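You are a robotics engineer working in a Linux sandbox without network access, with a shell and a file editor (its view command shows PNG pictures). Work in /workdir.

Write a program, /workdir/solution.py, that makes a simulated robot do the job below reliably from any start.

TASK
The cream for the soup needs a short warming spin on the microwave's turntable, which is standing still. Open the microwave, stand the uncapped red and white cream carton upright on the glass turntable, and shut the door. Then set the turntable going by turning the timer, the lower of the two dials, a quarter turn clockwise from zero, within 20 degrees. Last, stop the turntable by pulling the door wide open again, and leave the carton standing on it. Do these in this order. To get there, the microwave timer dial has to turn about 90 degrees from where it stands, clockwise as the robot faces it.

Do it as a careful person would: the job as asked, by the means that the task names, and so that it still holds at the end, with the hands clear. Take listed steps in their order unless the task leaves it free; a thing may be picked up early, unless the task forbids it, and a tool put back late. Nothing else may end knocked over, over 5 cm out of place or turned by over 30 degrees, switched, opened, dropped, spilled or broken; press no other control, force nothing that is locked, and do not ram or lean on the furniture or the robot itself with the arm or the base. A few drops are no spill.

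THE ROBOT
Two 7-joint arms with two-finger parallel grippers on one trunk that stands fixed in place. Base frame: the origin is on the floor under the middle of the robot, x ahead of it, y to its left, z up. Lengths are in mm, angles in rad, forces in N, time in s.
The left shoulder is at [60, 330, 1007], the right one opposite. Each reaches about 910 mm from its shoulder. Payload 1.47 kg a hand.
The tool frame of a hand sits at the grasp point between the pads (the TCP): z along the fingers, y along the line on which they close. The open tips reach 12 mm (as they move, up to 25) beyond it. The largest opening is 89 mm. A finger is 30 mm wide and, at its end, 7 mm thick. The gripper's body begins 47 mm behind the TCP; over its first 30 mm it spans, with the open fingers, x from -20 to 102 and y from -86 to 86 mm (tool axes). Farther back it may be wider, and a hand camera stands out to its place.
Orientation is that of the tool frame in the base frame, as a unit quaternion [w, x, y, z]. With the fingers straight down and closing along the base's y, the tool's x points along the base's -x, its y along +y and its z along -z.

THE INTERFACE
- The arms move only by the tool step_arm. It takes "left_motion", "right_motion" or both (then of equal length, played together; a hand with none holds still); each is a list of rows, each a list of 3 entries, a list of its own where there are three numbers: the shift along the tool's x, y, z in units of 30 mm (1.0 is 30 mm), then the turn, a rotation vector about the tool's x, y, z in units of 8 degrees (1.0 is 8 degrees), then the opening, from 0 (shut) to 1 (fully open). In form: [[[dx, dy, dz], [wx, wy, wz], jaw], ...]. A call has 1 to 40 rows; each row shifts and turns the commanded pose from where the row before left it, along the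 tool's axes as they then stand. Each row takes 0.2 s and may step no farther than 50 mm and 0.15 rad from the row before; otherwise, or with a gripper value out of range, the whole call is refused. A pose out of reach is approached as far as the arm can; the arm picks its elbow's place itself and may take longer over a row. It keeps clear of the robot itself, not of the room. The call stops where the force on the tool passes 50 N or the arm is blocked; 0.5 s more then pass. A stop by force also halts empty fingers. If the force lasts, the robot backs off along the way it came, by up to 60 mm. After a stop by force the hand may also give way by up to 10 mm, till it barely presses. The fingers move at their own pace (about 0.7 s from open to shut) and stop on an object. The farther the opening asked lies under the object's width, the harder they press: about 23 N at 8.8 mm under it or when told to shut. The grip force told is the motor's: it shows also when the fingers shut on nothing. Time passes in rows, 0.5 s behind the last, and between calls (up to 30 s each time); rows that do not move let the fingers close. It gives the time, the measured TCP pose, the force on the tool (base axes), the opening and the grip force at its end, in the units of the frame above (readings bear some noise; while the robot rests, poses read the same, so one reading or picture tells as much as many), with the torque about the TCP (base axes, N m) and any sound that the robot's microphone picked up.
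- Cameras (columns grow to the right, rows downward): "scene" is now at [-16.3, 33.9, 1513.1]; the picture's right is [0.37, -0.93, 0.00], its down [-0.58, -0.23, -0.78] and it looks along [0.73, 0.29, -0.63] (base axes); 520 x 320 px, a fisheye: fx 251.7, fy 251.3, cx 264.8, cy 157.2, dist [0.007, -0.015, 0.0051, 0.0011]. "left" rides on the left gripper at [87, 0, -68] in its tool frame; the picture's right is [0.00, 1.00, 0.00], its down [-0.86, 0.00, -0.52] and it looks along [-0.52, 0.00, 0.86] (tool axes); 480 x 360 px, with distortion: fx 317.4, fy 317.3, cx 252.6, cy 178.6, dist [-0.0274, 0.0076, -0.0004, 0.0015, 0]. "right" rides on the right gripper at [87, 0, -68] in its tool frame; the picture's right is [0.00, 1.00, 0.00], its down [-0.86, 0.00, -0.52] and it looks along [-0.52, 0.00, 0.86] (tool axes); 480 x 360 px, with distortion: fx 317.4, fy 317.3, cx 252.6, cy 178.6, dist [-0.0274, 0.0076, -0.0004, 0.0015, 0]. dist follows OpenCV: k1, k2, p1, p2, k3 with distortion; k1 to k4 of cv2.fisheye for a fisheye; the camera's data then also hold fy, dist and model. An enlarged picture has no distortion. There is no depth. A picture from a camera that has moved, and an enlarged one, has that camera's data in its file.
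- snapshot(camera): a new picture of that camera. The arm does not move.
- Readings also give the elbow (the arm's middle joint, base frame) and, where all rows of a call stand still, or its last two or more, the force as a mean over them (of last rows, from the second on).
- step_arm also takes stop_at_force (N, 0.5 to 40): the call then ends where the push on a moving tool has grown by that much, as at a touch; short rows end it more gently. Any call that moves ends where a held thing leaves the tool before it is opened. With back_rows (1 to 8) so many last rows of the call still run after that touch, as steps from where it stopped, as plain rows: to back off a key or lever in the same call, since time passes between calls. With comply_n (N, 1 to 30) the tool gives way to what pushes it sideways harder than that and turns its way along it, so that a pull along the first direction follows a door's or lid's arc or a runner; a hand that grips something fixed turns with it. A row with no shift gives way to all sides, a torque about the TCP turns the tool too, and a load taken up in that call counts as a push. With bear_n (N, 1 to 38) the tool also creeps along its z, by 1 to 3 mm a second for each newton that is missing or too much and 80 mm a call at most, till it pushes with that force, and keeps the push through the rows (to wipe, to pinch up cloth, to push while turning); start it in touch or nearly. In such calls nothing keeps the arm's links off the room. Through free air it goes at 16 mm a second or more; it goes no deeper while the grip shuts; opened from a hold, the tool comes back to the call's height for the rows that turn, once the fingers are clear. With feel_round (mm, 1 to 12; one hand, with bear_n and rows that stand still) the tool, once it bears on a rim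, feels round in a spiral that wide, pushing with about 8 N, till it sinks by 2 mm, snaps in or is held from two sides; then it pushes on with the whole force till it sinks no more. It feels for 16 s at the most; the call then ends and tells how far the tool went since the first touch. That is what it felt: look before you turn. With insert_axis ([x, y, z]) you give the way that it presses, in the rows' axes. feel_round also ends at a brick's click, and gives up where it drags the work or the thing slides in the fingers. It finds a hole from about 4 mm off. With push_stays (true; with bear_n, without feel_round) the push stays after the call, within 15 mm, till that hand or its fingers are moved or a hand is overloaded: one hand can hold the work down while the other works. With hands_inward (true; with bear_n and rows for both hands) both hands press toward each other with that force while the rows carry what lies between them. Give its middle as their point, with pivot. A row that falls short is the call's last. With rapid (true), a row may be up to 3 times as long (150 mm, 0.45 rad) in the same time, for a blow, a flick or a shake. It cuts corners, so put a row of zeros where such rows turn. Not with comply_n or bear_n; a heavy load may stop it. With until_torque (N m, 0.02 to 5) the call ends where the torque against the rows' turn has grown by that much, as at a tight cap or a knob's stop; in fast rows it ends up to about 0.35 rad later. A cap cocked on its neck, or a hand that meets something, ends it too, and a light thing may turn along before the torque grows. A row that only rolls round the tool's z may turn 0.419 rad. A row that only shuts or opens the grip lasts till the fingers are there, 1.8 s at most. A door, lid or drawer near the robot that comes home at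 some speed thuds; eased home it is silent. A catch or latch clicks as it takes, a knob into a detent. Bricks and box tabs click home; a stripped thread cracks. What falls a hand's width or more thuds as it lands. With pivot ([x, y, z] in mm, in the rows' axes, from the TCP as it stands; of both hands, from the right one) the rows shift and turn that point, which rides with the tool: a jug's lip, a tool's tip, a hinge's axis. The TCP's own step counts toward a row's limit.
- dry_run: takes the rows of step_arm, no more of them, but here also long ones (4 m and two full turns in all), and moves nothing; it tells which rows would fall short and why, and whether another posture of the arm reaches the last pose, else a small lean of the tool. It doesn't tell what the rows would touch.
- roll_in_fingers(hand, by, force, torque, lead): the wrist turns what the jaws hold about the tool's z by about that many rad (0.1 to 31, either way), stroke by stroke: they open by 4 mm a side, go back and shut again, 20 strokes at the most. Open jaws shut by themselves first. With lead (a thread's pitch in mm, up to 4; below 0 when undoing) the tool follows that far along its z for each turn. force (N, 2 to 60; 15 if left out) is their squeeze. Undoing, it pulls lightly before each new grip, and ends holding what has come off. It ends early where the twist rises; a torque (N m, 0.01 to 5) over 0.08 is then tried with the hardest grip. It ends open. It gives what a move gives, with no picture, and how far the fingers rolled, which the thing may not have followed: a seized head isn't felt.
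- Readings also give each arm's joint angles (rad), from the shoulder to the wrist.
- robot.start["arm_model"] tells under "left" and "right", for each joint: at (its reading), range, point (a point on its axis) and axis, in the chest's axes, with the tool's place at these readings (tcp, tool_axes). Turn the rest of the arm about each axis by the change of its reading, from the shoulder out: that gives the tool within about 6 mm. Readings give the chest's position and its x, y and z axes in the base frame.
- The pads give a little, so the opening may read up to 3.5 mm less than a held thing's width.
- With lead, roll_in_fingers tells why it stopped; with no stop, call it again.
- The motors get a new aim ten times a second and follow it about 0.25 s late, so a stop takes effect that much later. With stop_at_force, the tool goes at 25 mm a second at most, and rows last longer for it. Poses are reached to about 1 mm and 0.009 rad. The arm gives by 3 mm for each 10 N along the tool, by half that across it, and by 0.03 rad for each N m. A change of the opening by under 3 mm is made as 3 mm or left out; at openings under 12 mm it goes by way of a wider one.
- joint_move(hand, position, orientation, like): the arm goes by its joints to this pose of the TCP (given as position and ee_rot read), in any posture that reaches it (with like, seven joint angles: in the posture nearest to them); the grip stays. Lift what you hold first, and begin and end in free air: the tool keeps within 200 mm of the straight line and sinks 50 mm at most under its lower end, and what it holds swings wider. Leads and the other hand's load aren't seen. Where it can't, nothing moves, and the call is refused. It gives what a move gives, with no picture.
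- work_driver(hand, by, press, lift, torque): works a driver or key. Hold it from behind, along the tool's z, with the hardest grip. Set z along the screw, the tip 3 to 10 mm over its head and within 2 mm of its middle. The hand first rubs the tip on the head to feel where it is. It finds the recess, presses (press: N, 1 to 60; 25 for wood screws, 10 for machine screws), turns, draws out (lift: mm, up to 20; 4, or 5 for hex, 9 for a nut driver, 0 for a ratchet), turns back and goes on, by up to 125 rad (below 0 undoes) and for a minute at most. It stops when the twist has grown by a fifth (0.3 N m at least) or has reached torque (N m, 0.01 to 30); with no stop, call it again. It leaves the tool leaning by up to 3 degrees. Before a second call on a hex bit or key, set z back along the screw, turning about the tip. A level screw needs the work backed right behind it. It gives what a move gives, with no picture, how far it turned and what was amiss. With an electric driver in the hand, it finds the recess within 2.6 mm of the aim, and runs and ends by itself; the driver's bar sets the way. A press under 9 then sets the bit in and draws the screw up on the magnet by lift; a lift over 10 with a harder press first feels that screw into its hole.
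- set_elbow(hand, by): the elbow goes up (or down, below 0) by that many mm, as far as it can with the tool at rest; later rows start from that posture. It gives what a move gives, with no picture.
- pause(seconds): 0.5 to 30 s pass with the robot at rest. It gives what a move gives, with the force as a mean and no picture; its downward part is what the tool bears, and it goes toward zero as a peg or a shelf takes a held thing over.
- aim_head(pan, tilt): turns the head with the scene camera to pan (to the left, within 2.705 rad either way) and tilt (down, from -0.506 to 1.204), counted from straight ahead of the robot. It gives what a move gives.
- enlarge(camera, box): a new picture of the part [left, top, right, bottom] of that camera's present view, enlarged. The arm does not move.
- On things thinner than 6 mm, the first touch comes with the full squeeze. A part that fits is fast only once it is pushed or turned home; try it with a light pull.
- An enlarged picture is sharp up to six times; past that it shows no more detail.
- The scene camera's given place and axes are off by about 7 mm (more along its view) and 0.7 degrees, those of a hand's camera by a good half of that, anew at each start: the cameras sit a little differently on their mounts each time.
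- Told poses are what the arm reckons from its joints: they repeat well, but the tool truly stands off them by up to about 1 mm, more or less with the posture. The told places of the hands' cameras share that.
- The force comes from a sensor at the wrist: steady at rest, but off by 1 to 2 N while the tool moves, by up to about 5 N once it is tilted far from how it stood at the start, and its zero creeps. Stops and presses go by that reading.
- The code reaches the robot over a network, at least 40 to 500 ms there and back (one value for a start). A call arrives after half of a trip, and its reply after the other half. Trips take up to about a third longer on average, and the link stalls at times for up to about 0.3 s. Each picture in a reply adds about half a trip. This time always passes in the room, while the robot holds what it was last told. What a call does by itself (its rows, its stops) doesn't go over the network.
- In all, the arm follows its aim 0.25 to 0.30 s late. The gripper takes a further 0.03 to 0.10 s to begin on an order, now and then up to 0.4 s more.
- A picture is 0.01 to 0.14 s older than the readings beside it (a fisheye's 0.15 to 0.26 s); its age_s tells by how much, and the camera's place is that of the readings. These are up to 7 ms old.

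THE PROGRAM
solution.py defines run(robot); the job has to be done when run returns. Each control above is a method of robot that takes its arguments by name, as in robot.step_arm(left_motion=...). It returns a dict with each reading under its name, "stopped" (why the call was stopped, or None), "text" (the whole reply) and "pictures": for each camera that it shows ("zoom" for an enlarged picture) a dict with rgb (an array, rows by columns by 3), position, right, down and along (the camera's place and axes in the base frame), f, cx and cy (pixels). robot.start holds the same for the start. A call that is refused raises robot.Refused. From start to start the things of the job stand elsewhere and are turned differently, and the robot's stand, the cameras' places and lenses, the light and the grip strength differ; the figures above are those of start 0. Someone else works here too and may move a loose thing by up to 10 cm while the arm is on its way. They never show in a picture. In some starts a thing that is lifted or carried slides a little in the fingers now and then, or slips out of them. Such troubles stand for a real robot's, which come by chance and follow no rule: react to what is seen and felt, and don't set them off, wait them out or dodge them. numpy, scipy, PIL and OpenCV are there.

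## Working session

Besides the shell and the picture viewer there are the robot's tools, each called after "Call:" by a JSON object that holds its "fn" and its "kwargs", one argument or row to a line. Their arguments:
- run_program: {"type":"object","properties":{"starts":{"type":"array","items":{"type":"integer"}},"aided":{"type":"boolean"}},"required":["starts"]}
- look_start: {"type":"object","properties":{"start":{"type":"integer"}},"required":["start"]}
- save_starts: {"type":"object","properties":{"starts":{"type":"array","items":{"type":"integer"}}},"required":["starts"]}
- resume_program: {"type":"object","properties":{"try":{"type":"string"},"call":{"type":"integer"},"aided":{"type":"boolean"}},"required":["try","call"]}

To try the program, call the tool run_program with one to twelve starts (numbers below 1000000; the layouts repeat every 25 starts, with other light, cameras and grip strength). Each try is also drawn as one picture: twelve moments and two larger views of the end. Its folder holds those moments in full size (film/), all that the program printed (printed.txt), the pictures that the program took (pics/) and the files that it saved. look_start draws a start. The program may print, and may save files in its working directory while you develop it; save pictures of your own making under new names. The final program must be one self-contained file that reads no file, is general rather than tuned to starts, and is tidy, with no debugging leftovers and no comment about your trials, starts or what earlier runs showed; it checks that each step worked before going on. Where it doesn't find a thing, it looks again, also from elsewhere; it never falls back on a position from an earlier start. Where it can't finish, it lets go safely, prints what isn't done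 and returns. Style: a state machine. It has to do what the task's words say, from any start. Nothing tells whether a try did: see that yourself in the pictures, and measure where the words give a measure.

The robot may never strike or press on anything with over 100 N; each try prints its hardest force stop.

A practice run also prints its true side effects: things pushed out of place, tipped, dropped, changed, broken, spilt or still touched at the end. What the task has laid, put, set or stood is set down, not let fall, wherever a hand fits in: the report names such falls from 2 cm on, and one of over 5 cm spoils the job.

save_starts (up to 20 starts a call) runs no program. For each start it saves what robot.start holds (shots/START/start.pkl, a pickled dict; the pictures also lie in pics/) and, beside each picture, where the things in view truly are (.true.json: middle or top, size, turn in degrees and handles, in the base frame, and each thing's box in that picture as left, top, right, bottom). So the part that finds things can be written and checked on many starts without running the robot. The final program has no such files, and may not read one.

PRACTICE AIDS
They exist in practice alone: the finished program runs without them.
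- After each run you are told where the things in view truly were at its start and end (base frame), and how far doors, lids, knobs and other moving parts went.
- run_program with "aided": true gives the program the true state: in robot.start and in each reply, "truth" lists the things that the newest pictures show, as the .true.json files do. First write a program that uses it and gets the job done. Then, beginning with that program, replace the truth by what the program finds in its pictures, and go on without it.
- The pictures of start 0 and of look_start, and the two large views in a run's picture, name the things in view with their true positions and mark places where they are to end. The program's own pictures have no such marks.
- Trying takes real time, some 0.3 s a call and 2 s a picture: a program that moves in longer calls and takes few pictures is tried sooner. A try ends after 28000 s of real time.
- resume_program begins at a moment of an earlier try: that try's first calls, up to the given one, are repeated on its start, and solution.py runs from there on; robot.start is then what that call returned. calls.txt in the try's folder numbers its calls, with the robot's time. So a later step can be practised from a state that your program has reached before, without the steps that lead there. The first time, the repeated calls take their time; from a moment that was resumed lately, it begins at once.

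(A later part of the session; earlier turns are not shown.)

```bash
cd /workdir && ls && ls dev && wc -l dev/p*.py solution.py && cat dev/build.sh && cat dev/p1_geom.py
```

```text
dev
m.png
m1.png
m2.png
pics
runs
shots
solution.py
start0
t.py
tt.py
build.sh
cam.py
e1.py
e2.py
e3.py
e4.py
elb.py
errs.pkl
lib0.py
logger.py
mont.py
off.py
overlay.py
p1_geom.py
p2_plan.py
p3_eyes.py
p3_stub.py
p4_rig.py
p5_job.py
p5_old.py
v1.py
v2.py
v3.py
vh.py
   278 dev/p1_geom.py
   343 dev/p2_plan.py
   447 dev/p3_eyes.py
    48 dev/p3_stub.py
   116 dev/p4_rig.py
   366 dev/p5_job.py
   245 dev/p5_old.py
  1603 solution.py
  3446 total
#!/bin/bash
# build.sh stub|dev|final
cd /workdir/dev
case $1 in
stub) cat p1_geom.py p2_plan.py p3_stub.py p4_rig.py p5_job.py logger.py;;
dev) cat p1_geom.py p2_plan.py p4_rig.py p3_eyes.py p5_job.py logger.py;;
final) cat p1_geom.py p2_plan.py p4_rig.py p3_eyes.py p5_job.py;;
esac > ../solution.py
"""Warm a carton of cream in the microwave: load it, start the timer, open the door again.

Lengths are in mm, angles in rad unless given through DEG. The "oven frame" has its origin on the
counter under the door's hinge, x into the oven, y to the left and z up.
"""
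from collections import Counter
from dataclasses import dataclass, replace

import cv2
import numpy as np
from scipy.ndimage import gaussian_filter1d, map_coordinates
from scipy.spatial.transform import Rotation

DEG = np.pi / 180
HANDS = ("left", "right")
UP = np.array([0.0, 0.0, 1.0])
FULL_GAP = 89.0
WORKTOP = 910.0     # the usual height of a worktop, where the search for the oven begins

# The microwave, in the oven frame.
BAR = np.array([-38.0, -317.0, 0.0])
TIMER = np.array([0.0, -401.0, 97.0])
PLATE = np.array([179.0, -180.0, 52.0])
CEILING = 240.0
OPENING = 92 * DEG  # how far the door is pulled open
RIDGE = 31.0        # how far the ridge of a dial stands out

# The carton: half its width, and the heights of its red top and of its spout.
CARTON_HALF, CARTON_TOP, CARTON_SPOUT = 27.0, 121.0, 133.0


# ---------------------------------------------------------------- geometry

def turn(axis, angle):
    """Rotation matrices about a coordinate axis (0, 1 or 2) for an angle or an array of them."""
    angle = np.asarray(angle, float)
    i, j = (axis + 1) % 3, (axis + 2) % 3
    m = np.zeros(angle.shape + (3, 3))
    m[..., axis, axis] = 1
    m[..., i, i] = m[..., j, j] = np.cos(angle)
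    m[..., j, i] = np.sin(angle)
    m[..., i, j] = -np.sin(angle)
    return m


def aim(yaw, pitch, roll=0.0):
    """Tool axes for fingers that head along yaw and dip by pitch; the camera is on top at roll 0."""
    level = np.array([[0.0, 0, 1], [0, -1, 0], [1, 0, 0]])
    return turn(2, yaw) @ turn(1, pitch) @ level @ turn(2, roll)


def vec(x, y, z):
    return np.stack(np.broadcast_arrays(x, y, z), -1).astype(float)


def unit(v):
    return v / np.maximum(np.linalg.norm(v, axis=-1, keepdims=True), 1e-9)


def heading(yaw):
    return vec(np.cos(yaw), np.sin(yaw), 0)


def rotate(m, v):
    return np.einsum("...ij,...j->...i", m, v)


def from_rotvec(v):
    return Rotation.from_rotvec(v).as_matrix()


def to_rotvec(m):
    return Rotation.from_matrix(m).as_rotvec()


def wrap(angle, period=2 * np.pi):
    return (angle + period / 2) % period - period / 2


@dataclass
class Place:
    """Where an upright thing stands: its origin and its turn about the vertical."""
    at: np.ndarray
    yaw: float

    @property
    def axes(self):
        return turn(2, self.yaw)

    def outer(self, points):
        return np.asarray(points) @ self.axes.T + self.at

    def inner(self, points):
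        return (np.asarray(points) - self.at) @ self.axes

    def seen_from(self, frame):
        return Place(frame.inner(self.at), self.yaw - frame.yaw)

    def placed_in(self, frame):
        return Place(frame.outer(self.at), self.yaw + frame.yaw)


# ---------------------------------------------------------------- the arms

# Balls that cover the right arm when all joints read zero: link, place from the shoulder, radius.
LINK_BALLS = np.array([
    [0, 0, 0, -220, 52], [0, 0, 0, -140, 52], [1, 0, 0, -70, 50], [1, 0, 0, 0, 50],
    [2, 0, 72, 0, 52], [2, 0, 72, 100, 52], [2, 0, 0, 105, 48],
    [3, 0, 0, 165, 46], [3, 20, 10, 228, 46], [3, 52, 22, 293, 47], [3, 52, -30, 293, 47],
    [4, 52, -65, 293, 45], [4, -25, -60, 372, 48], [4, -25, 0, 372, 47], [4, -25, 0, 430, 44],
    [5, -25, 0, 488, 43], [5, -25, -28, 545, 37], [5, -25, -55, 590, 30], [5, -25, -44, 635, 38],
    [6, -25, 24, 635, 40], [6, -63, 10, 635, 41], [6, -101, 0, 630, 43], [6, -101, 0, 675, 41],
    [6, -101, 0, 718, 41]], float)
# Balls that cover the hand, in the tool frame: place, radius, share of the gap by which y grows.
HAND_BALLS = np.array([
    [0, 0, -120, 43, 0], [0, 16, -82, 35, 0], [0, -16, -82, 35, 0], [94, 0, -84, 20, 0],
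    [58, 0, -112, 14, 0], [0, 36, -62, 22, 0.31], [0, -36, -62, 22, -0.31],
    [0, 13, -26, 17, 0.5], [0, -13, -26, 17, -0.5], [0, 3, 7, 16, 0.5], [0, -3, 7, 16, -0.5]], float)
N_LINK, N_FINGER = len(LINK_BALLS), 4
BALL_RADIUS = np.r_[LINK_BALLS[:, 4], HAND_BALLS[:, 3]].astype(np.float32)
BALL_LINK = np.r_[LINK_BALLS[:, 0], np.full(len(HAND_BALLS), 7)].astype(int)
# The room that each ball should have around it: the links need more than the hand.
BALL_ROOM = np.r_[np.where(LINK_BALLS[:, 0] == 6, 18, 28), np.full(len(HAND_BALLS), 10)].astype(np.float32)
SELF_PAIRS = np.array([(a, b) for a in range(N_LINK) for b in range(a, len(BALL_LINK))
                       if BALL_LINK[b] - BALL_LINK[a] >= 2 and a < 19 and b > 12
                       and not (a > 8 and b < 16) and not (a > 16 and b < N_LINK + 3)]).T


class Arm:
    """Kinematics of one arm, for many postures at a time."""

    def __init__(self, start, hand):
        model = start["arm_model"][hand]
        self.hand = hand
        self.low, self.high = np.array(model["range"]).T
        chest = np.array(start["chest position"])
        left, _, right = np.linalg.svd(np.array(model["tool_axes"]).T)
        self._define(np.array(model["point"]) + chest, np.array(model["axis"]),
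                     np.array(model["tcp"]) + chest, left @ right)
        rot, shift = self._links(-np.array([model["at"]]))
        self._define(rotate(rot[0, :7], self.point) + shift[0, :7], rotate(rot[0, :7], self.axis),
                     rot[0, 7] @ self.tcp + shift[0, 7], rot[0, 7] @ self.tool_axes)
        self.shoulder = self.point[0]
        self.link_balls = self.shoulder + LINK_BALLS[:, 1:4] * [1, 1 if hand == "right" else -1, 1]

    def _define(self, point, axis, tcp, tool_axes):
        self.point, self.tcp, self.tool_axes = point, tcp, tool_axes
        self.axis = axis / np.linalg.norm(axis, axis=1, keepdims=True)
        self.skew = np.cross(np.eye(3), self.axis[:, None])

    def _links(self, q):
        joint = (np.eye(3) + np.sin(q)[..., None, None] * self.skew
                 + (1 - np.cos(q))[..., None, None] * (self.skew @ self.skew))
        rot, shift = np.empty((len(q), 8, 3, 3)), np.zeros((len(q), 8, 3))
        rot[:, 0] = np.eye(3)
        for i in range(7):
            rot[:, i + 1] = rot[:, i] @ joint[:, i]
            shift[:, i + 1] = shift[:, i] + (rot[:, i] - rot[:, i + 1]) @ self.point[i]
        return rot, shift

    def tool(self, q):
        rot, shift = self._links(np.atleast_2d(q))
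        return rot[:, 7] @ self.tcp + shift[:, 7], rot[:, 7] @ self.tool_axes

    def balls(self, q, gap):
        rot, shift = self._links(np.atleast_2d(q))
        link = BALL_LINK[:N_LINK]
        hand = HAND_BALLS[:, :3] + np.outer(HAND_BALLS[:, 4], [0, gap, 0])
        hand = hand @ self.tool_axes.T + self.tcp
        return np.concatenate([rotate(rot[:, link], self.link_balls) + shift[:, link],
                               hand @ rot[:, 7].transpose(0, 2, 1) + shift[:, 7, None]], 1)

    def solve(self, q, position, axes, rounds, inset=None):
        """Least joint motion towards the poses: the postures, their miss and how deft they are."""
        for done in range(rounds + 1):
            rot, shift = self._links(q)
            tcp, now = rot[:, 7] @ self.tcp + shift[:, 7], rot[:, 7] @ self.tool_axes
            error = np.c_[(position - tcp) / 300, 0.5 * np.cross(now, axes, axis=1).sum(2)]
            axis = rotate(rot[:, :7], self.axis)
            lever = tcp[:, None] - rotate(rot[:, :7], self.point) - shift[:, :7]
            jacobian = np.concatenate([np.cross(axis, lever) / 300, axis], 2)
            square = jacobian.transpose(0, 2, 1) @ jacobian + 3e-4 * np.eye(6)
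            if done == rounds:
                miss = np.abs(error).max(1) + np.abs(now - axes).max((1, 2))
                return q, miss, np.sqrt(np.linalg.eigvalsh(square)[:, 0])
            step = (jacobian @ np.linalg.solve(square, error[..., None]))[..., 0]
            q = q + step / np.maximum(1, np.abs(step).max(1, keepdims=True) / 0.6)
            if inset is not None:
                q = np.clip(q, self.low + inset, self.high - inset)


# ---------------------------------------------------------------- the room

def boxes(*spans):
    """Boxes (x from, x to, y from, y to, z from, z to) as middles and half sizes."""
    spans = np.array(spans, np.float32).reshape(-1, 3, 2)
    return spans.mean(2), (spans[..., 1] - spans[..., 0]) / 2


TRUNK = boxes((-175, 175, -480, 480, 0, 742), (-145, -72, -36, 36, 0, 1450), (-170, 25, -85, 85, 1420, 1600))
UNSEEN_ROOM = boxes((260, 2000, -2000, 2000, 0, 1200), (-2000, 2000, -2000, -620, 0, 1200),
                    (-2000, 2000, 620, 2000, 0, 1200))
FLOORS = boxes((-242, 420, -505, 2000, -910, 0), (30, 360, -455, 0, 0, 41), (45, 315, -315, -45, 0, 56))
KITCHEN = boxes(
    (30, 360, -27, 0, 0, 268), (30, 360, -455, -333, 0, 268), (30, 360, -455, 0, CEILING, 268),
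    (330, 900, -2000, 2000, 0, 2000), (0, 30, -455, -343, 0, 268),      # oven, wall and panel
    (-2000, 900, -1500, -950, -910, 2000),                              # side wall
    (-170, 330, 305, 2000, 0, 36), (210, 330, 0, 2000, 0, 330))         # low and tall clutter
DIALS = boxes((-33, 0, -424, -378, 74, 120), (-33, 0, -424, -378, 171, 217))
DOOR = boxes((0, 30, -343, 0, 18, 266))
HANDLE = boxes((-45, -31, -324, -310, 60, 222), (-38, 0, -323, -311, 71, 83), (-38, 0, -323, -311, 199, 211))
CARTON = boxes((-29, 29, -29, 29, 0, CARTON_TOP), (-13, 13, -13, 13, 0, CARTON_SPOUT))
CARTON_BALLS = np.array([(x, y, z) for x in (-16, 16) for y in (-16, 16) for z in (16, 48, 82, 118)], float)
CARTON_BALL_RADIUS = 15.0


def distance(points, solid):
    """Distance of points (n, m, 3) from the nearest of some boxes; below zero inside."""
    nearest = np.full(points.shape[:2], np.inf, np.float32)
    x, y, z = np.ascontiguousarray(points.transpose(2, 0, 1), np.float32)
    for middle, half in zip(*solid):
        dx, dy, dz = (np.abs(c - m) - h for c, m, h in zip((x, y, z), middle, half))
        outside = np.sqrt(np.maximum(dx, 0) ** 2 + np.maximum(dy, 0) ** 2 + np.maximum(dz, 0) ** 2)
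        nearest = np.minimum(nearest, outside + np.minimum(np.maximum(np.maximum(dx, dy), dz), 0))
    return nearest


@dataclass
class Room:
    """What an arm has to keep clear of. The carton's place is in the oven frame."""
    oven: Place = None
    door: float = 0.0
    carton: Place = None
    other: np.ndarray = None

    def margins(self, arm, q, gap, door=None, carton=None, touches=None, carries=False):
        """Room to spare for each posture, by kind: 1 is enough and 0 is contact.

        touches names what the fingers may touch; carton is (places, yaws) where it has been moved.
        """
        balls = arm.balls(q, gap)
        first, second = SELF_PAIRS
        apart = np.linalg.norm((balls[:, first] - balls[:, second]).astype(np.float32), axis=2)
        found = {"joints": np.minimum(q - arm.low, arm.high - q).min(1) / 0.3,
                 "itself": (apart - BALL_RADIUS[first] - BALL_RADIUS[second]).min(1) / 14,
                 "trunk": (distance(balls[:, 4:], TRUNK) - BALL_RADIUS[4:]).min(1) / 30}
        if self.other is not None:
            apart = (balls ** 2).sum(2)[..., None] + (self.other ** 2).sum(1) - 2 * balls @ self.other.T
            found["other arm"] = ((np.sqrt(np.abs(apart)) - BALL_RADIUS).min(2) - BALL_RADIUS).min(1) / 35

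        def spare(name, points, solid):
            room = (distance(points, solid) - BALL_RADIUS) / BALL_ROOM
            found[name] = room[:, 4:-N_FINGER if name == touches else None].min(1)

        if self.oven is None:
            spare("room", balls, UNSEEN_ROOM)
            return found
        balls = self.oven.inner(balls)
        to_door = turn(2, -(self.door if door is None else door))
        spare("floors", balls, FLOORS)
        spare("kitchen", balls, KITCHEN)
        spare("dials", balls, DIALS)
        spare("door", balls @ to_door, DOOR)
        spare("handle", balls @ to_door, HANDLE)
        if carton is None and self.carton is not None:
            carton = self.carton.at[None], self.carton.yaw
        if carton is not None:
            at, axes = carton[0][:, None], turn(2, carton[1])
            spare("carton", (balls - at) @ axes, CARTON)
            if carries:
                load = CARTON_BALLS @ np.swapaxes(axes, -1, -2) + at
                room = [distance(load, KITCHEN), distance(load, DIALS),
                        distance(load @ to_door, DOOR), distance(load @ to_door, HANDLE)]
                found["load"] = (np.min(room, (0, 2)) - CARTON_BALL_RADIUS) / 18
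        return found

    def margin(self, *args, **kwargs):
        return np.min(np.broadcast_arrays(*self.margins(*args, **kwargs).values()), 0)
```

```bash
cd /workdir && cat dev/p2_plan.py dev/p4_rig.py
```

```text
# ---------------------------------------------------------------- paths and their planning

@dataclass
class Leg:
    """A stretch of a tool path in the oven frame, for n variants: (n, steps, 3) and (n, steps, 3, 3)."""
    position: np.ndarray
    axes: np.ndarray
    gap: float
    touches: str = None
    door: np.ndarray = None
    carton: tuple = None
    carries: bool = False

    def poses(self, oven):
        """The first variant's poses in the base frame."""
        return list(zip(oven.outer(self.position[0]), oven.axes @ self.axes[0]))


def between(start, end, steps):
    """Values from start to end, both included, along a new second axis."""
    start, end = np.broadcast_arrays(start, end)
    return np.linspace(start, end, steps + 1, axis=1)


def square_to(yaw, faces):
    """The yaw nearest to the given one that meets a face of the carton squarely (any, if faces is None)."""
    return yaw if faces is None else yaw + wrap(faces - yaw, np.pi / 2)


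def slide(start, end, yaw, pitch, steps, gap, end_yaw=None, **details):
    """A straight leg, along which the tool may turn about the vertical."""
    yaws = between(yaw, yaw if end_yaw is None else end_yaw, steps)
    return Leg(between(start, end, steps), aim(yaws, pitch[:, None]), gap, **details)


def haul(start, end, yaw, end_yaw, pitch, steps, height):
    """A straight leg with the carton upright in the fingers, gripped at a height over its foot."""
    leg = slide(start, end, yaw, pitch, steps, 2 * CARTON_HALF, end_yaw, touches="carton", carries=True)
    leg.carton = leg.position - np.reshape(height, (-1, 1, 1)) * UP, between(yaw, end_yaw, steps)
    return leg


class Path:
    """A family of tool paths. A choice of values between low and high picks one variant."""
    low = high = None

    def legs(self, choice):
        raise NotImplementedError

    def cost(self, choice):
        """How much each variant is disliked, apart from its margins."""
        return np.zeros(len(choice))

    def settle(self, choice):
        """Replace values that legs() would round by the rounded ones."""


class ViewPath(Path):
    """Show a target to the hand's camera, from two places."""
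    # bearing of the camera, its dip, its distance, camera below, change of the bearing
    low = np.array([-25 * DEG, 15 * DEG, 340, -1, -1])
    high = np.array([25 * DEG, 42 * DEG, 430, 1, 1])
    CAMERA, LEAN = np.array([87, 0, -68]), 31.3 * DEG

    def __init__(self, target):
        self.target = np.array(target)

    def legs(self, choice):
        bearing, dip, away, below, side = choice.T[..., None]
        bearing = bearing + np.sign(side) * np.linspace(-14, 14, 4) * DEG
        axes = aim(bearing, dip + np.sign(below) * self.LEAN, np.pi * (below > 0))
        camera = self.target - away[..., None] * aim(bearing, dip)[..., 2]
        return {"pass": Leg(camera - axes @ self.CAMERA, axes, FULL_GAP)}

    def cost(self, choice):
        return 0.5 * np.abs(choice[:, 0]) + 0.5 * (choice[:, 1] - 15 * DEG) + (choice[:, 2] - 340) / 600


class DoorPath(Path):
    """Take the bar handle, swing the door open while the bar swivels between the pads, let go."""
    GAP, BACK = 44.0, 65.0
    # pitch, camera below, height of the grip, swivel when shut, its bulge half way, swivel when open
    low = np.array([0, -1, 122, -55 * DEG, -35 * DEG, -55 * DEG])
    high = np.array([75 * DEG, 1, 165, 60 * DEG, 35 * DEG, 100 * DEG])

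    def __init__(self, start, end):
        self.angles = np.linspace(start, end, 13)

    def legs(self, choice):
        pitch, below, height, shut, bulge, wide = choice.T[..., None]
        part, roll = self.angles / OPENING, np.pi * (below > 0)
        yaw = shut + (wide - shut) * part + 4 * bulge * part * (1 - part) - self.angles
        axes = aim(yaw, pitch, roll)
        position = rotate(turn(2, -self.angles), BAR) + height[..., None] * UP - 2 * axes[..., 2]
        clear = position - self.BACK * heading(yaw)

        def straight(start, end, step):
            return Leg(between(start[:, step], end[:, step], 2), axes[:, [step] * 3], self.GAP, "handle",
                       self.angles[[step] * 3])

        return {"reach": straight(clear, position, 0), "swing": Leg(position, axes, 12, "handle", self.angles),
                "leave": straight(position, clear, -1)}

    def cost(self, choice):
        return 0.15 * (np.abs(choice[:, 5] - choice[:, 3]) + 2 * np.abs(choice[:, 4]) + np.abs(choice[:, 3]))


class ShiftPath(Path):
    """Carry the carton low over the counter to a spot, and leave it there turned as wanted."""
    HEIGHT, LIFT, LANE = CARTON_TOP - 24, 16.0, -160.0
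    # yaw at the grip, pitch, turn on the way, share of that turn at the two bends
    low = np.array([-180 * DEG, 25 * DEG, -150 * DEG, 0, 0])
    high = np.array([180 * DEG, 110 * DEG, 150 * DEG, 0.6, 0.6])

    def __init__(self, carton, spot):
        self.carton, self.spot = carton, spot

    def yaws(self, choice):
        start = square_to(choice[:, 0], self.carton.yaw)
        return start, square_to(start + choice[:, 2], self.spot.yaw)

    def settle(self, choice):
        start, end = self.yaws(choice)
        choice[:, 0], choice[:, 2] = start, end - start

    def legs(self, choice):
        first, last = self.yaws(choice)
        pitch, ones = choice[:, 1], np.ones((len(choice), 1))
        start, end = (ones * [at[0], at[1], self.HEIGHT] for at in (self.carton.at, self.spot.at))
        back = [110 * UP * np.sin(pitch)[:, None] - 95 * heading(yaw) * np.cos(pitch)[:, None]
                + 30 * UP * np.cos(pitch)[:, None] for yaw in (first, last)]
        bends = [start + self.LIFT * UP, ones * [self.LANE, min(start[0, 1], max(70, start[0, 1] - 90)), 0],
                 ones * [self.LANE, (start[0, 1] + 3 * end[0, 1]) / 4, 0], end + self.LIFT * UP]
        for bend in bends:
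            bend[:, 2] = self.HEIGHT + self.LIFT
        yaws = [first, first + (last - first) * choice[:, 3] / 2, last - (last - first) * choice[:, 4] / 2, last]
        legs = {"reach": slide(start + back[0], start, first, pitch, 3, FULL_GAP, touches="carton")}
        for i, steps in enumerate((4, 8, 4)):
            legs[f"carry {i}"] = haul(bends[i], bends[i + 1], yaws[i], yaws[i + 1], pitch, steps, self.HEIGHT)
        parked = between(end - self.HEIGHT * UP, end - self.HEIGHT * UP, 3), between(last, last, 3)
        legs["leave"] = slide(end, end + back[1], last, pitch, 3, FULL_GAP, touches="carton", carton=parked)
        return legs

    def cost(self, choice):
        first, last = self.yaws(choice)
        return 0.08 * np.abs(last - first) + 0.2 * np.abs(choice[:, 1] - 60 * DEG)


class LoadPath(Path):
    """Take the carton from its side with a level hand and stand it on the turntable."""
    HEIGHT, LIFT = 54.0, 16.0
    # yaw at the grip, pitch, the place and yaw before the oven, y and yaw in its mouth, x and yaw inside
    low = np.array([-100 * DEG, -2 * DEG, -170, -290, -60 * DEG, -235, -40 * DEG, PLATE[0] - 30, -30 * DEG])
    high = np.array([130 * DEG, 2 * DEG, -50, -130, 90 * DEG, -125, 65 * DEG, PLATE[0], 35 * DEG])

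    def __init__(self, carton):
        """A carton without a yaw is one that will be turned to suit the plan."""
        self.carton = carton

    def grip_yaw(self, choice):
        return square_to(choice[:, 0], self.carton.yaw)

    def settle(self, choice):
        choice[:, 0] = self.grip_yaw(choice)

    def legs(self, choice):
        _, pitch, front_x, front_y, front_yaw, mouth_y, mouth_yaw, inside_x, inside_yaw = choice.T
        yaw, low = self.grip_yaw(choice), self.HEIGHT + self.LIFT
        high = CEILING - 11 - (94 * np.cos(pitch) + 84 * np.sin(pitch) + 20)
        start = np.ones((len(choice), 1)) * [*self.carton.at[:2], self.HEIGHT]
        near = start - 62 * heading(yaw) + 10 * UP
        front, mouth = vec(front_x, front_y, low), vec(-22, mouth_y, high)
        inside, down = vec(inside_x, PLATE[1], high), vec(inside_x, PLATE[1], PLATE[2] + self.HEIGHT)
        stands = [(between(at, at, 3) - self.HEIGHT * UP, between(turned, turned, 3))
                  for at, turned in ((start, yaw), (down, inside_yaw))]
        clear = down - 62 * heading(inside_yaw)
        out = vec(-40, mouth_y, down[:, 2])
        return {"descend": slide(near - 40 * heading(yaw) + 95 * UP, near, yaw, pitch, 3, FULL_GAP,
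                                 carton=stands[0]),
                "reach": slide(near, start, yaw, pitch, 3, FULL_GAP, touches="carton", carton=stands[0]),
                "carry 0": haul(start + self.LIFT * UP, front, yaw, front_yaw, pitch, 6, self.HEIGHT),
                "carry 1": haul(front, mouth, front_yaw, mouth_yaw, pitch, 4, self.HEIGHT),
                "enter": haul(mouth, inside, mouth_yaw, inside_yaw, pitch, 6, self.HEIGHT),
                "leave": slide(down, clear, inside_yaw, pitch, 3, 78, touches="carton", carton=stands[1]),
                "exit": slide(clear, out, inside_yaw, pitch, 3, 20, mouth_yaw, carton=stands[1])}

    def cost(self, choice):
        turned = np.abs(np.diff([self.grip_yaw(choice), choice[:, 4], choice[:, 6], choice[:, 8]], axis=0))
        return 0.08 * turned.sum(0) + (PLATE[0] - choice[:, 7]) / 200 + 2 * np.abs(choice[:, 1])


class DialPath(Path):
    """Take the timer by its round body and turn it clockwise about its own axis."""
    GAP, BACK = 66.0, 60.0
    # roll about the dial's axis at the grip, tilt of the tool about the line on which the fingers close
    low = np.array([-180 * DEG, -50 * DEG])
    high = np.array([180 * DEG, 50 * DEG])

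    def __init__(self, by):
        self.by = by

    def legs(self, choice):
        roll, tilt = choice.T[..., None]
        axes = turn(0, roll + np.linspace(0, self.by, 9)) @ aim(0.0, tilt)
        centre = TIMER - vec(7 + 13 * np.cos(tilt) + 15 * np.abs(np.sin(tilt)), 0, 0)
        position = centre - 8 * axes[..., 2]
        clear = position - [self.BACK, 0, 0]
        return {"reach": Leg(between(clear[:, 0], position[:, 0], 2), axes[:, [0] * 3], self.GAP, "dials"),
                "turn": Leg(position, axes, 42, "dials"),
                "leave": Leg(between(position[:, -1], clear[:, -1], 2), axes[:, [-1] * 3], self.GAP, "dials")}

    def cost(self, choice):
        return 0.5 * np.abs(choice[:, 1])


@dataclass
class Plan:
    """A variant of a path for one arm, with the postures at its two ends."""
    arm: Arm
    path: Path
    choice: np.ndarray
    first: np.ndarray
    last: np.ndarray
    margin: float
    score: float

    @property
    def hand(self):
        return self.arm.hand

    def legs(self):
        return self.path.legs(self.choice[None])


def follow(arm, room, legs, q, floor):
    """Least margin of each variant along its legs, and the last posture; those under floor drop out."""
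    least, q, alive = np.full(len(q), 1.4), q.copy(), np.arange(len(q))
    for leg in legs.values():
        for step in range(leg.position.shape[1]):
            if not len(alive):
                return least, q
            moved, miss, deft = arm.solve(q[alive], room.oven.outer(leg.position[alive, step]),
                                          room.oven.axes @ leg.axes[alive, step], 3)
            carton = leg.carton and (leg.carton[0][alive, step], leg.carton[1][alive, step])
            margin = room.margin(arm, moved, leg.gap, None if leg.door is None else leg.door[step],
                                 carton, leg.touches, leg.carries)
            margin = np.minimum(margin, np.where(miss < 0.01, (deft - 0.05) / 0.1, -9))
            least[alive], q[alive] = np.minimum(least[alive], margin), moved
            alive = alive[least[alive] > floor]
    return least, q


def search(arm, room, path, near, rng, effort=1, around=None):
    """Sample variants and postures, then refine the best. Returns a Plan, or None."""
    span, count = path.high - path.low, 3000 * effort
    choice = rng.uniform(path.low, path.high, (count, len(span)))
    q = rng.uniform(arm.low + 0.3, arm.high - 0.3, (count, 7))
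    q[:count // 6] = near + rng.normal(0, 0.4, (count // 6, 7))
    if around is not None:
        choice, q = around.choice[None], around.first[None]
    best = None
    for spread in (0, 0.15, 0.1, 0.06, 0.03):
        if spread:
            parent = rng.integers(len(choice), size=500 * effort)
            noise = rng.normal(0, spread, (len(parent), len(span))) * (rng.random((len(parent), len(span))) < 0.6)
            choice = np.r_[choice, np.clip(choice[parent] + noise * span, path.low, path.high)]
            q = np.r_[q, q[parent] + rng.normal(0, 2.5 * spread, (len(parent), 7))]
        path.settle(choice)
        legs = path.legs(choice)
        start = next(iter(legs.values()))
        q, miss, _ = arm.solve(q, room.oven.outer(start.position[:, 0]), room.oven.axes @ start.axes[:, 0],
                               6 if spread else 16, inset=0.15)
        choice, q = choice[miss < 0.01], q[miss < 0.01]
        if not len(q):
            return best
        floor = -2.5 if best is None else min(best.margin - 0.5, 0.5)
        margin, last = follow(arm, room, path.legs(choice), q, floor)
        score = np.where(margin > floor, np.minimum(margin, 0.7 + 0.3 * margin), -20 + margin)
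        score -= 0.5 * path.cost(choice) + 0.012 * np.abs(q - near).sum(1)
        order = np.argsort(-score)[:40 if spread > 0.1 or not spread else 12]
        top = order[0]
        if margin[top] <= floor:
            return best
        best = Plan(arm, path, choice[top], q[top], last[top], margin[top], score[top])
        order = order[margin[order] > floor]
        choice, q = choice[order], q[order]
    return best


def route(arm, room, start, goal, gap, rng):
    """Postures that lead from start to goal by straight joint moves clear of the room, or None."""
    ends = room.margin(arm, np.array([start, goal]), gap)

    def clear(a, b):
        q = np.linspace(a, b, int(np.abs(b - a).max() / 0.04) + 2)
        wanted = np.full(len(q), 3.0)
        for end, margin in zip((start, goal), ends):
            wanted = np.minimum(wanted, margin - 0.2 + 4 * np.abs(q - end).max(1))
        found = room.margins(arm, q, gap)
        limits = {"joints": 0.4, "itself": 0.6, "trunk": 1.0, "other arm": 1.0}
        return all((found[kind] >= np.minimum(wanted, limits.get(kind, 1.8))).all() for kind in found)

    def grow(tree, target):
        nodes, parents = tree
        index = int(np.argmin(np.linalg.norm(np.array(nodes) - target, axis=1)))
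        while True:
            way = target - nodes[index]
            last = np.abs(way).max() <= 0.4
            new = target if last else nodes[index] + way * 0.4 / np.abs(way).max()
            if not clear(nodes[index], new):
                return index, False
            nodes.append(new)
            parents.append(index)
            index = len(nodes) - 1
            if last:
                return index, True

    def branch(tree, index):
        return [tree[0][index]] + (branch(tree, tree[1][index]) if index else [])

    if clear(start, goal):
        return [start, goal]
    trees, ways = (([start], [0]), ([goal], [0])), []
    for attempt in range(1500):
        side = attempt % 2
        middle = start + (goal - start) * rng.random()
        sample = np.clip(middle + rng.normal(0, rng.choice([0.4, 0.8, 1.6]), 7), arm.low + 0.15, arm.high - 0.15)
        here, _ = grow(trees[side], sample)
        there, met = grow(trees[1 - side], trees[side][0][here])
        if met:
            way = branch(trees[side], here)[::-1] + branch(trees[1 - side], there)[1:]
            way, short = way[::-1] if side else way, [start]
            while len(way) > 1:
                far = next((i for i in range(len(way) - 1, 1, -1) if clear(way[0], way[i])), 1)
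                short.append(way[far])
                way = way[far:]
            ways.append(short)
            trees = ([start], [0]), ([goal], [0])
        if len(ways) == 3 or ways and attempt > 300:
            break
    return min(ways, key=lambda w: np.abs(np.diff(w, axis=0)).max(1).sum() + 0.5 * len(w), default=None)


# ---------------------------------------------------------------- the robot

class Trouble(Exception):
    """A step did not work out."""


class Rig:
    """The robot's controls, with its latest readings and the pose that each hand was last told."""

    def __init__(self, robot):
        self.robot, self.now = robot, robot.start
        self.arms = {hand: Arm(robot.start, hand) for hand in HANDS}
        self.told = {hand: self.pose(hand) for hand in HANDS}
        self.jaw = {hand: min(1.0, self.gap(hand) / FULL_GAP) for hand in HANDS}

    def pose(self, hand):
        w, x, y, z = self.now[hand + "_ee_rot"]
        return np.array(self.now[hand + "_position"]), Rotation.from_quat([x, y, z, w]).as_matrix()

    def joints(self, hand):
        return np.array(self.now[hand + "_joint angles"])

    def gap(self, hand):
        return self.now[hand + "_finger_gap"]

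    def balls(self, hand):
        return self.arms[hand].balls(self.joints(hand), self.gap(hand))[0]

    def call(self, control, **arguments):
        try:
            reply = getattr(self.robot, control)(**arguments)
        except self.robot.Refused as refusal:
            raise Trouble(f"{control} was refused: {refusal}") from refusal
        if "left_position" in reply:
            self.now = reply
        return reply

    def rows(self, hand, poses, stride, swing):
        """Rows from the told pose through the given ones, at most stride mm and swing rad each."""
        (position, axes), rows = self.told[hand], []
        for to_position, to_axes in poses:
            shift, spin = to_position - position, to_rotvec(axes.T @ to_axes)
            count = int(np.ceil(max(np.linalg.norm(shift) / stride, np.linalg.norm(spin) / swing) - 1e-3))
            for _ in range(count):
                rows.append([(axes.T @ shift / count / 30).tolist(), (spin / count / (8 * DEG)).tolist(),
                             self.jaw[hand]])
                position, axes = position + shift / count, axes @ from_rotvec(spin / count)
        return rows

    def reaches(self, hand, poses):
        rows = self.rows(hand, poses, 500, 1.5)[:40]
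        return f"{hand} hand would fall short" not in self.call("dry_run", **{hand + "_motion": rows})

    def move(self, hand, poses, stride=30.0, swing=0.11, gap=None, touch=None, slack=8.0):
        """Go through the poses. With touch (N), stop at that force and tell whether it came."""
        if gap is not None:
            self.jaw[hand] = min(1.0, gap / FULL_GAP)
        rows = self.rows(hand, poses, stride, swing)
        options = {} if touch is None else {"stop_at_force": touch}
        for first in range(0, len(rows), 40):
            stopped = self.call("step_arm", **{hand + "_motion": rows[first:first + 40]}, **options)["stopped"]
            if stopped:
                self.told[hand] = self.pose(hand)
                if touch is not None and "as much as was asked" in stopped:
                    return True
                raise Trouble(stopped)
        self.told[hand] = poses[-1]
        position, axes = self.pose(hand)
        if (np.linalg.norm(position - poses[-1][0]) > slack
                or np.linalg.norm(to_rotvec(axes.T @ poses[-1][1])) > 0.01 * slack):
            self.told[hand] = position, axes
            raise Trouble(f"the {hand} hand fell short of its pose")
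        return False

    def creep(self, hand, poses):
        """Go slowly through poses where the hand should touch nothing."""
        if self.move(hand, poses, stride=15, swing=0.08, touch=12):
            raise Trouble(f"the {hand} hand met something on its way")

    def shift(self, hand, by, **options):
        position, axes = self.told[hand]
        return self.move(hand, [(position + by, axes)], **options)

    def grip(self, hand, gap):
        """Drive the fingers to a gap."""
        self.jaw[hand] = min(1.0, gap / FULL_GAP)
        self.call("step_arm", **{hand + "_motion": [[[0, 0, 0], [0, 0, 0], self.jaw[hand]]]})

    def holds(self, hand, width):
        return self.jaw[hand] == 0 and abs(self.gap(hand) - width) < 6

    def swing_joints(self, hand, start, goal):
        """A straight joint move, in pieces so short that the arm keeps to it."""
        pieces = int(np.ceil(max(np.abs(goal - start).max() / 0.8, np.abs(goal - start).sum() / 2.4)))
        for q in np.linspace(start, goal, pieces + 1)[1:]:
            (position,), (axes,) = self.arms[hand].tool(q)
            x, y, z, w = Rotation.from_matrix(axes).as_quat().tolist()
            reply = self.call("joint_move", hand=hand, position=position.tolist(), orientation=[w, x, y, z],
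                              like=q.tolist())
            self.told[hand] = self.pose(hand)
            if reply["stopped"]:
                raise Trouble(reply["stopped"])
            if np.abs(self.joints(hand) - q).max() > 0.25:
                return False
        return True

    def aim_head(self, pan, tilt):
        self.call("aim_head", pan=float(pan), tilt=float(np.clip(tilt, -0.5, 1.2)))

    def snapshot(self, camera):
        return self.call("snapshot", camera=camera)["pictures"][camera]

    def enlarge(self, camera, box):
        return self.call("enlarge", camera=camera, box=[int(side) for side in box])["pictures"]["zoom"]
```

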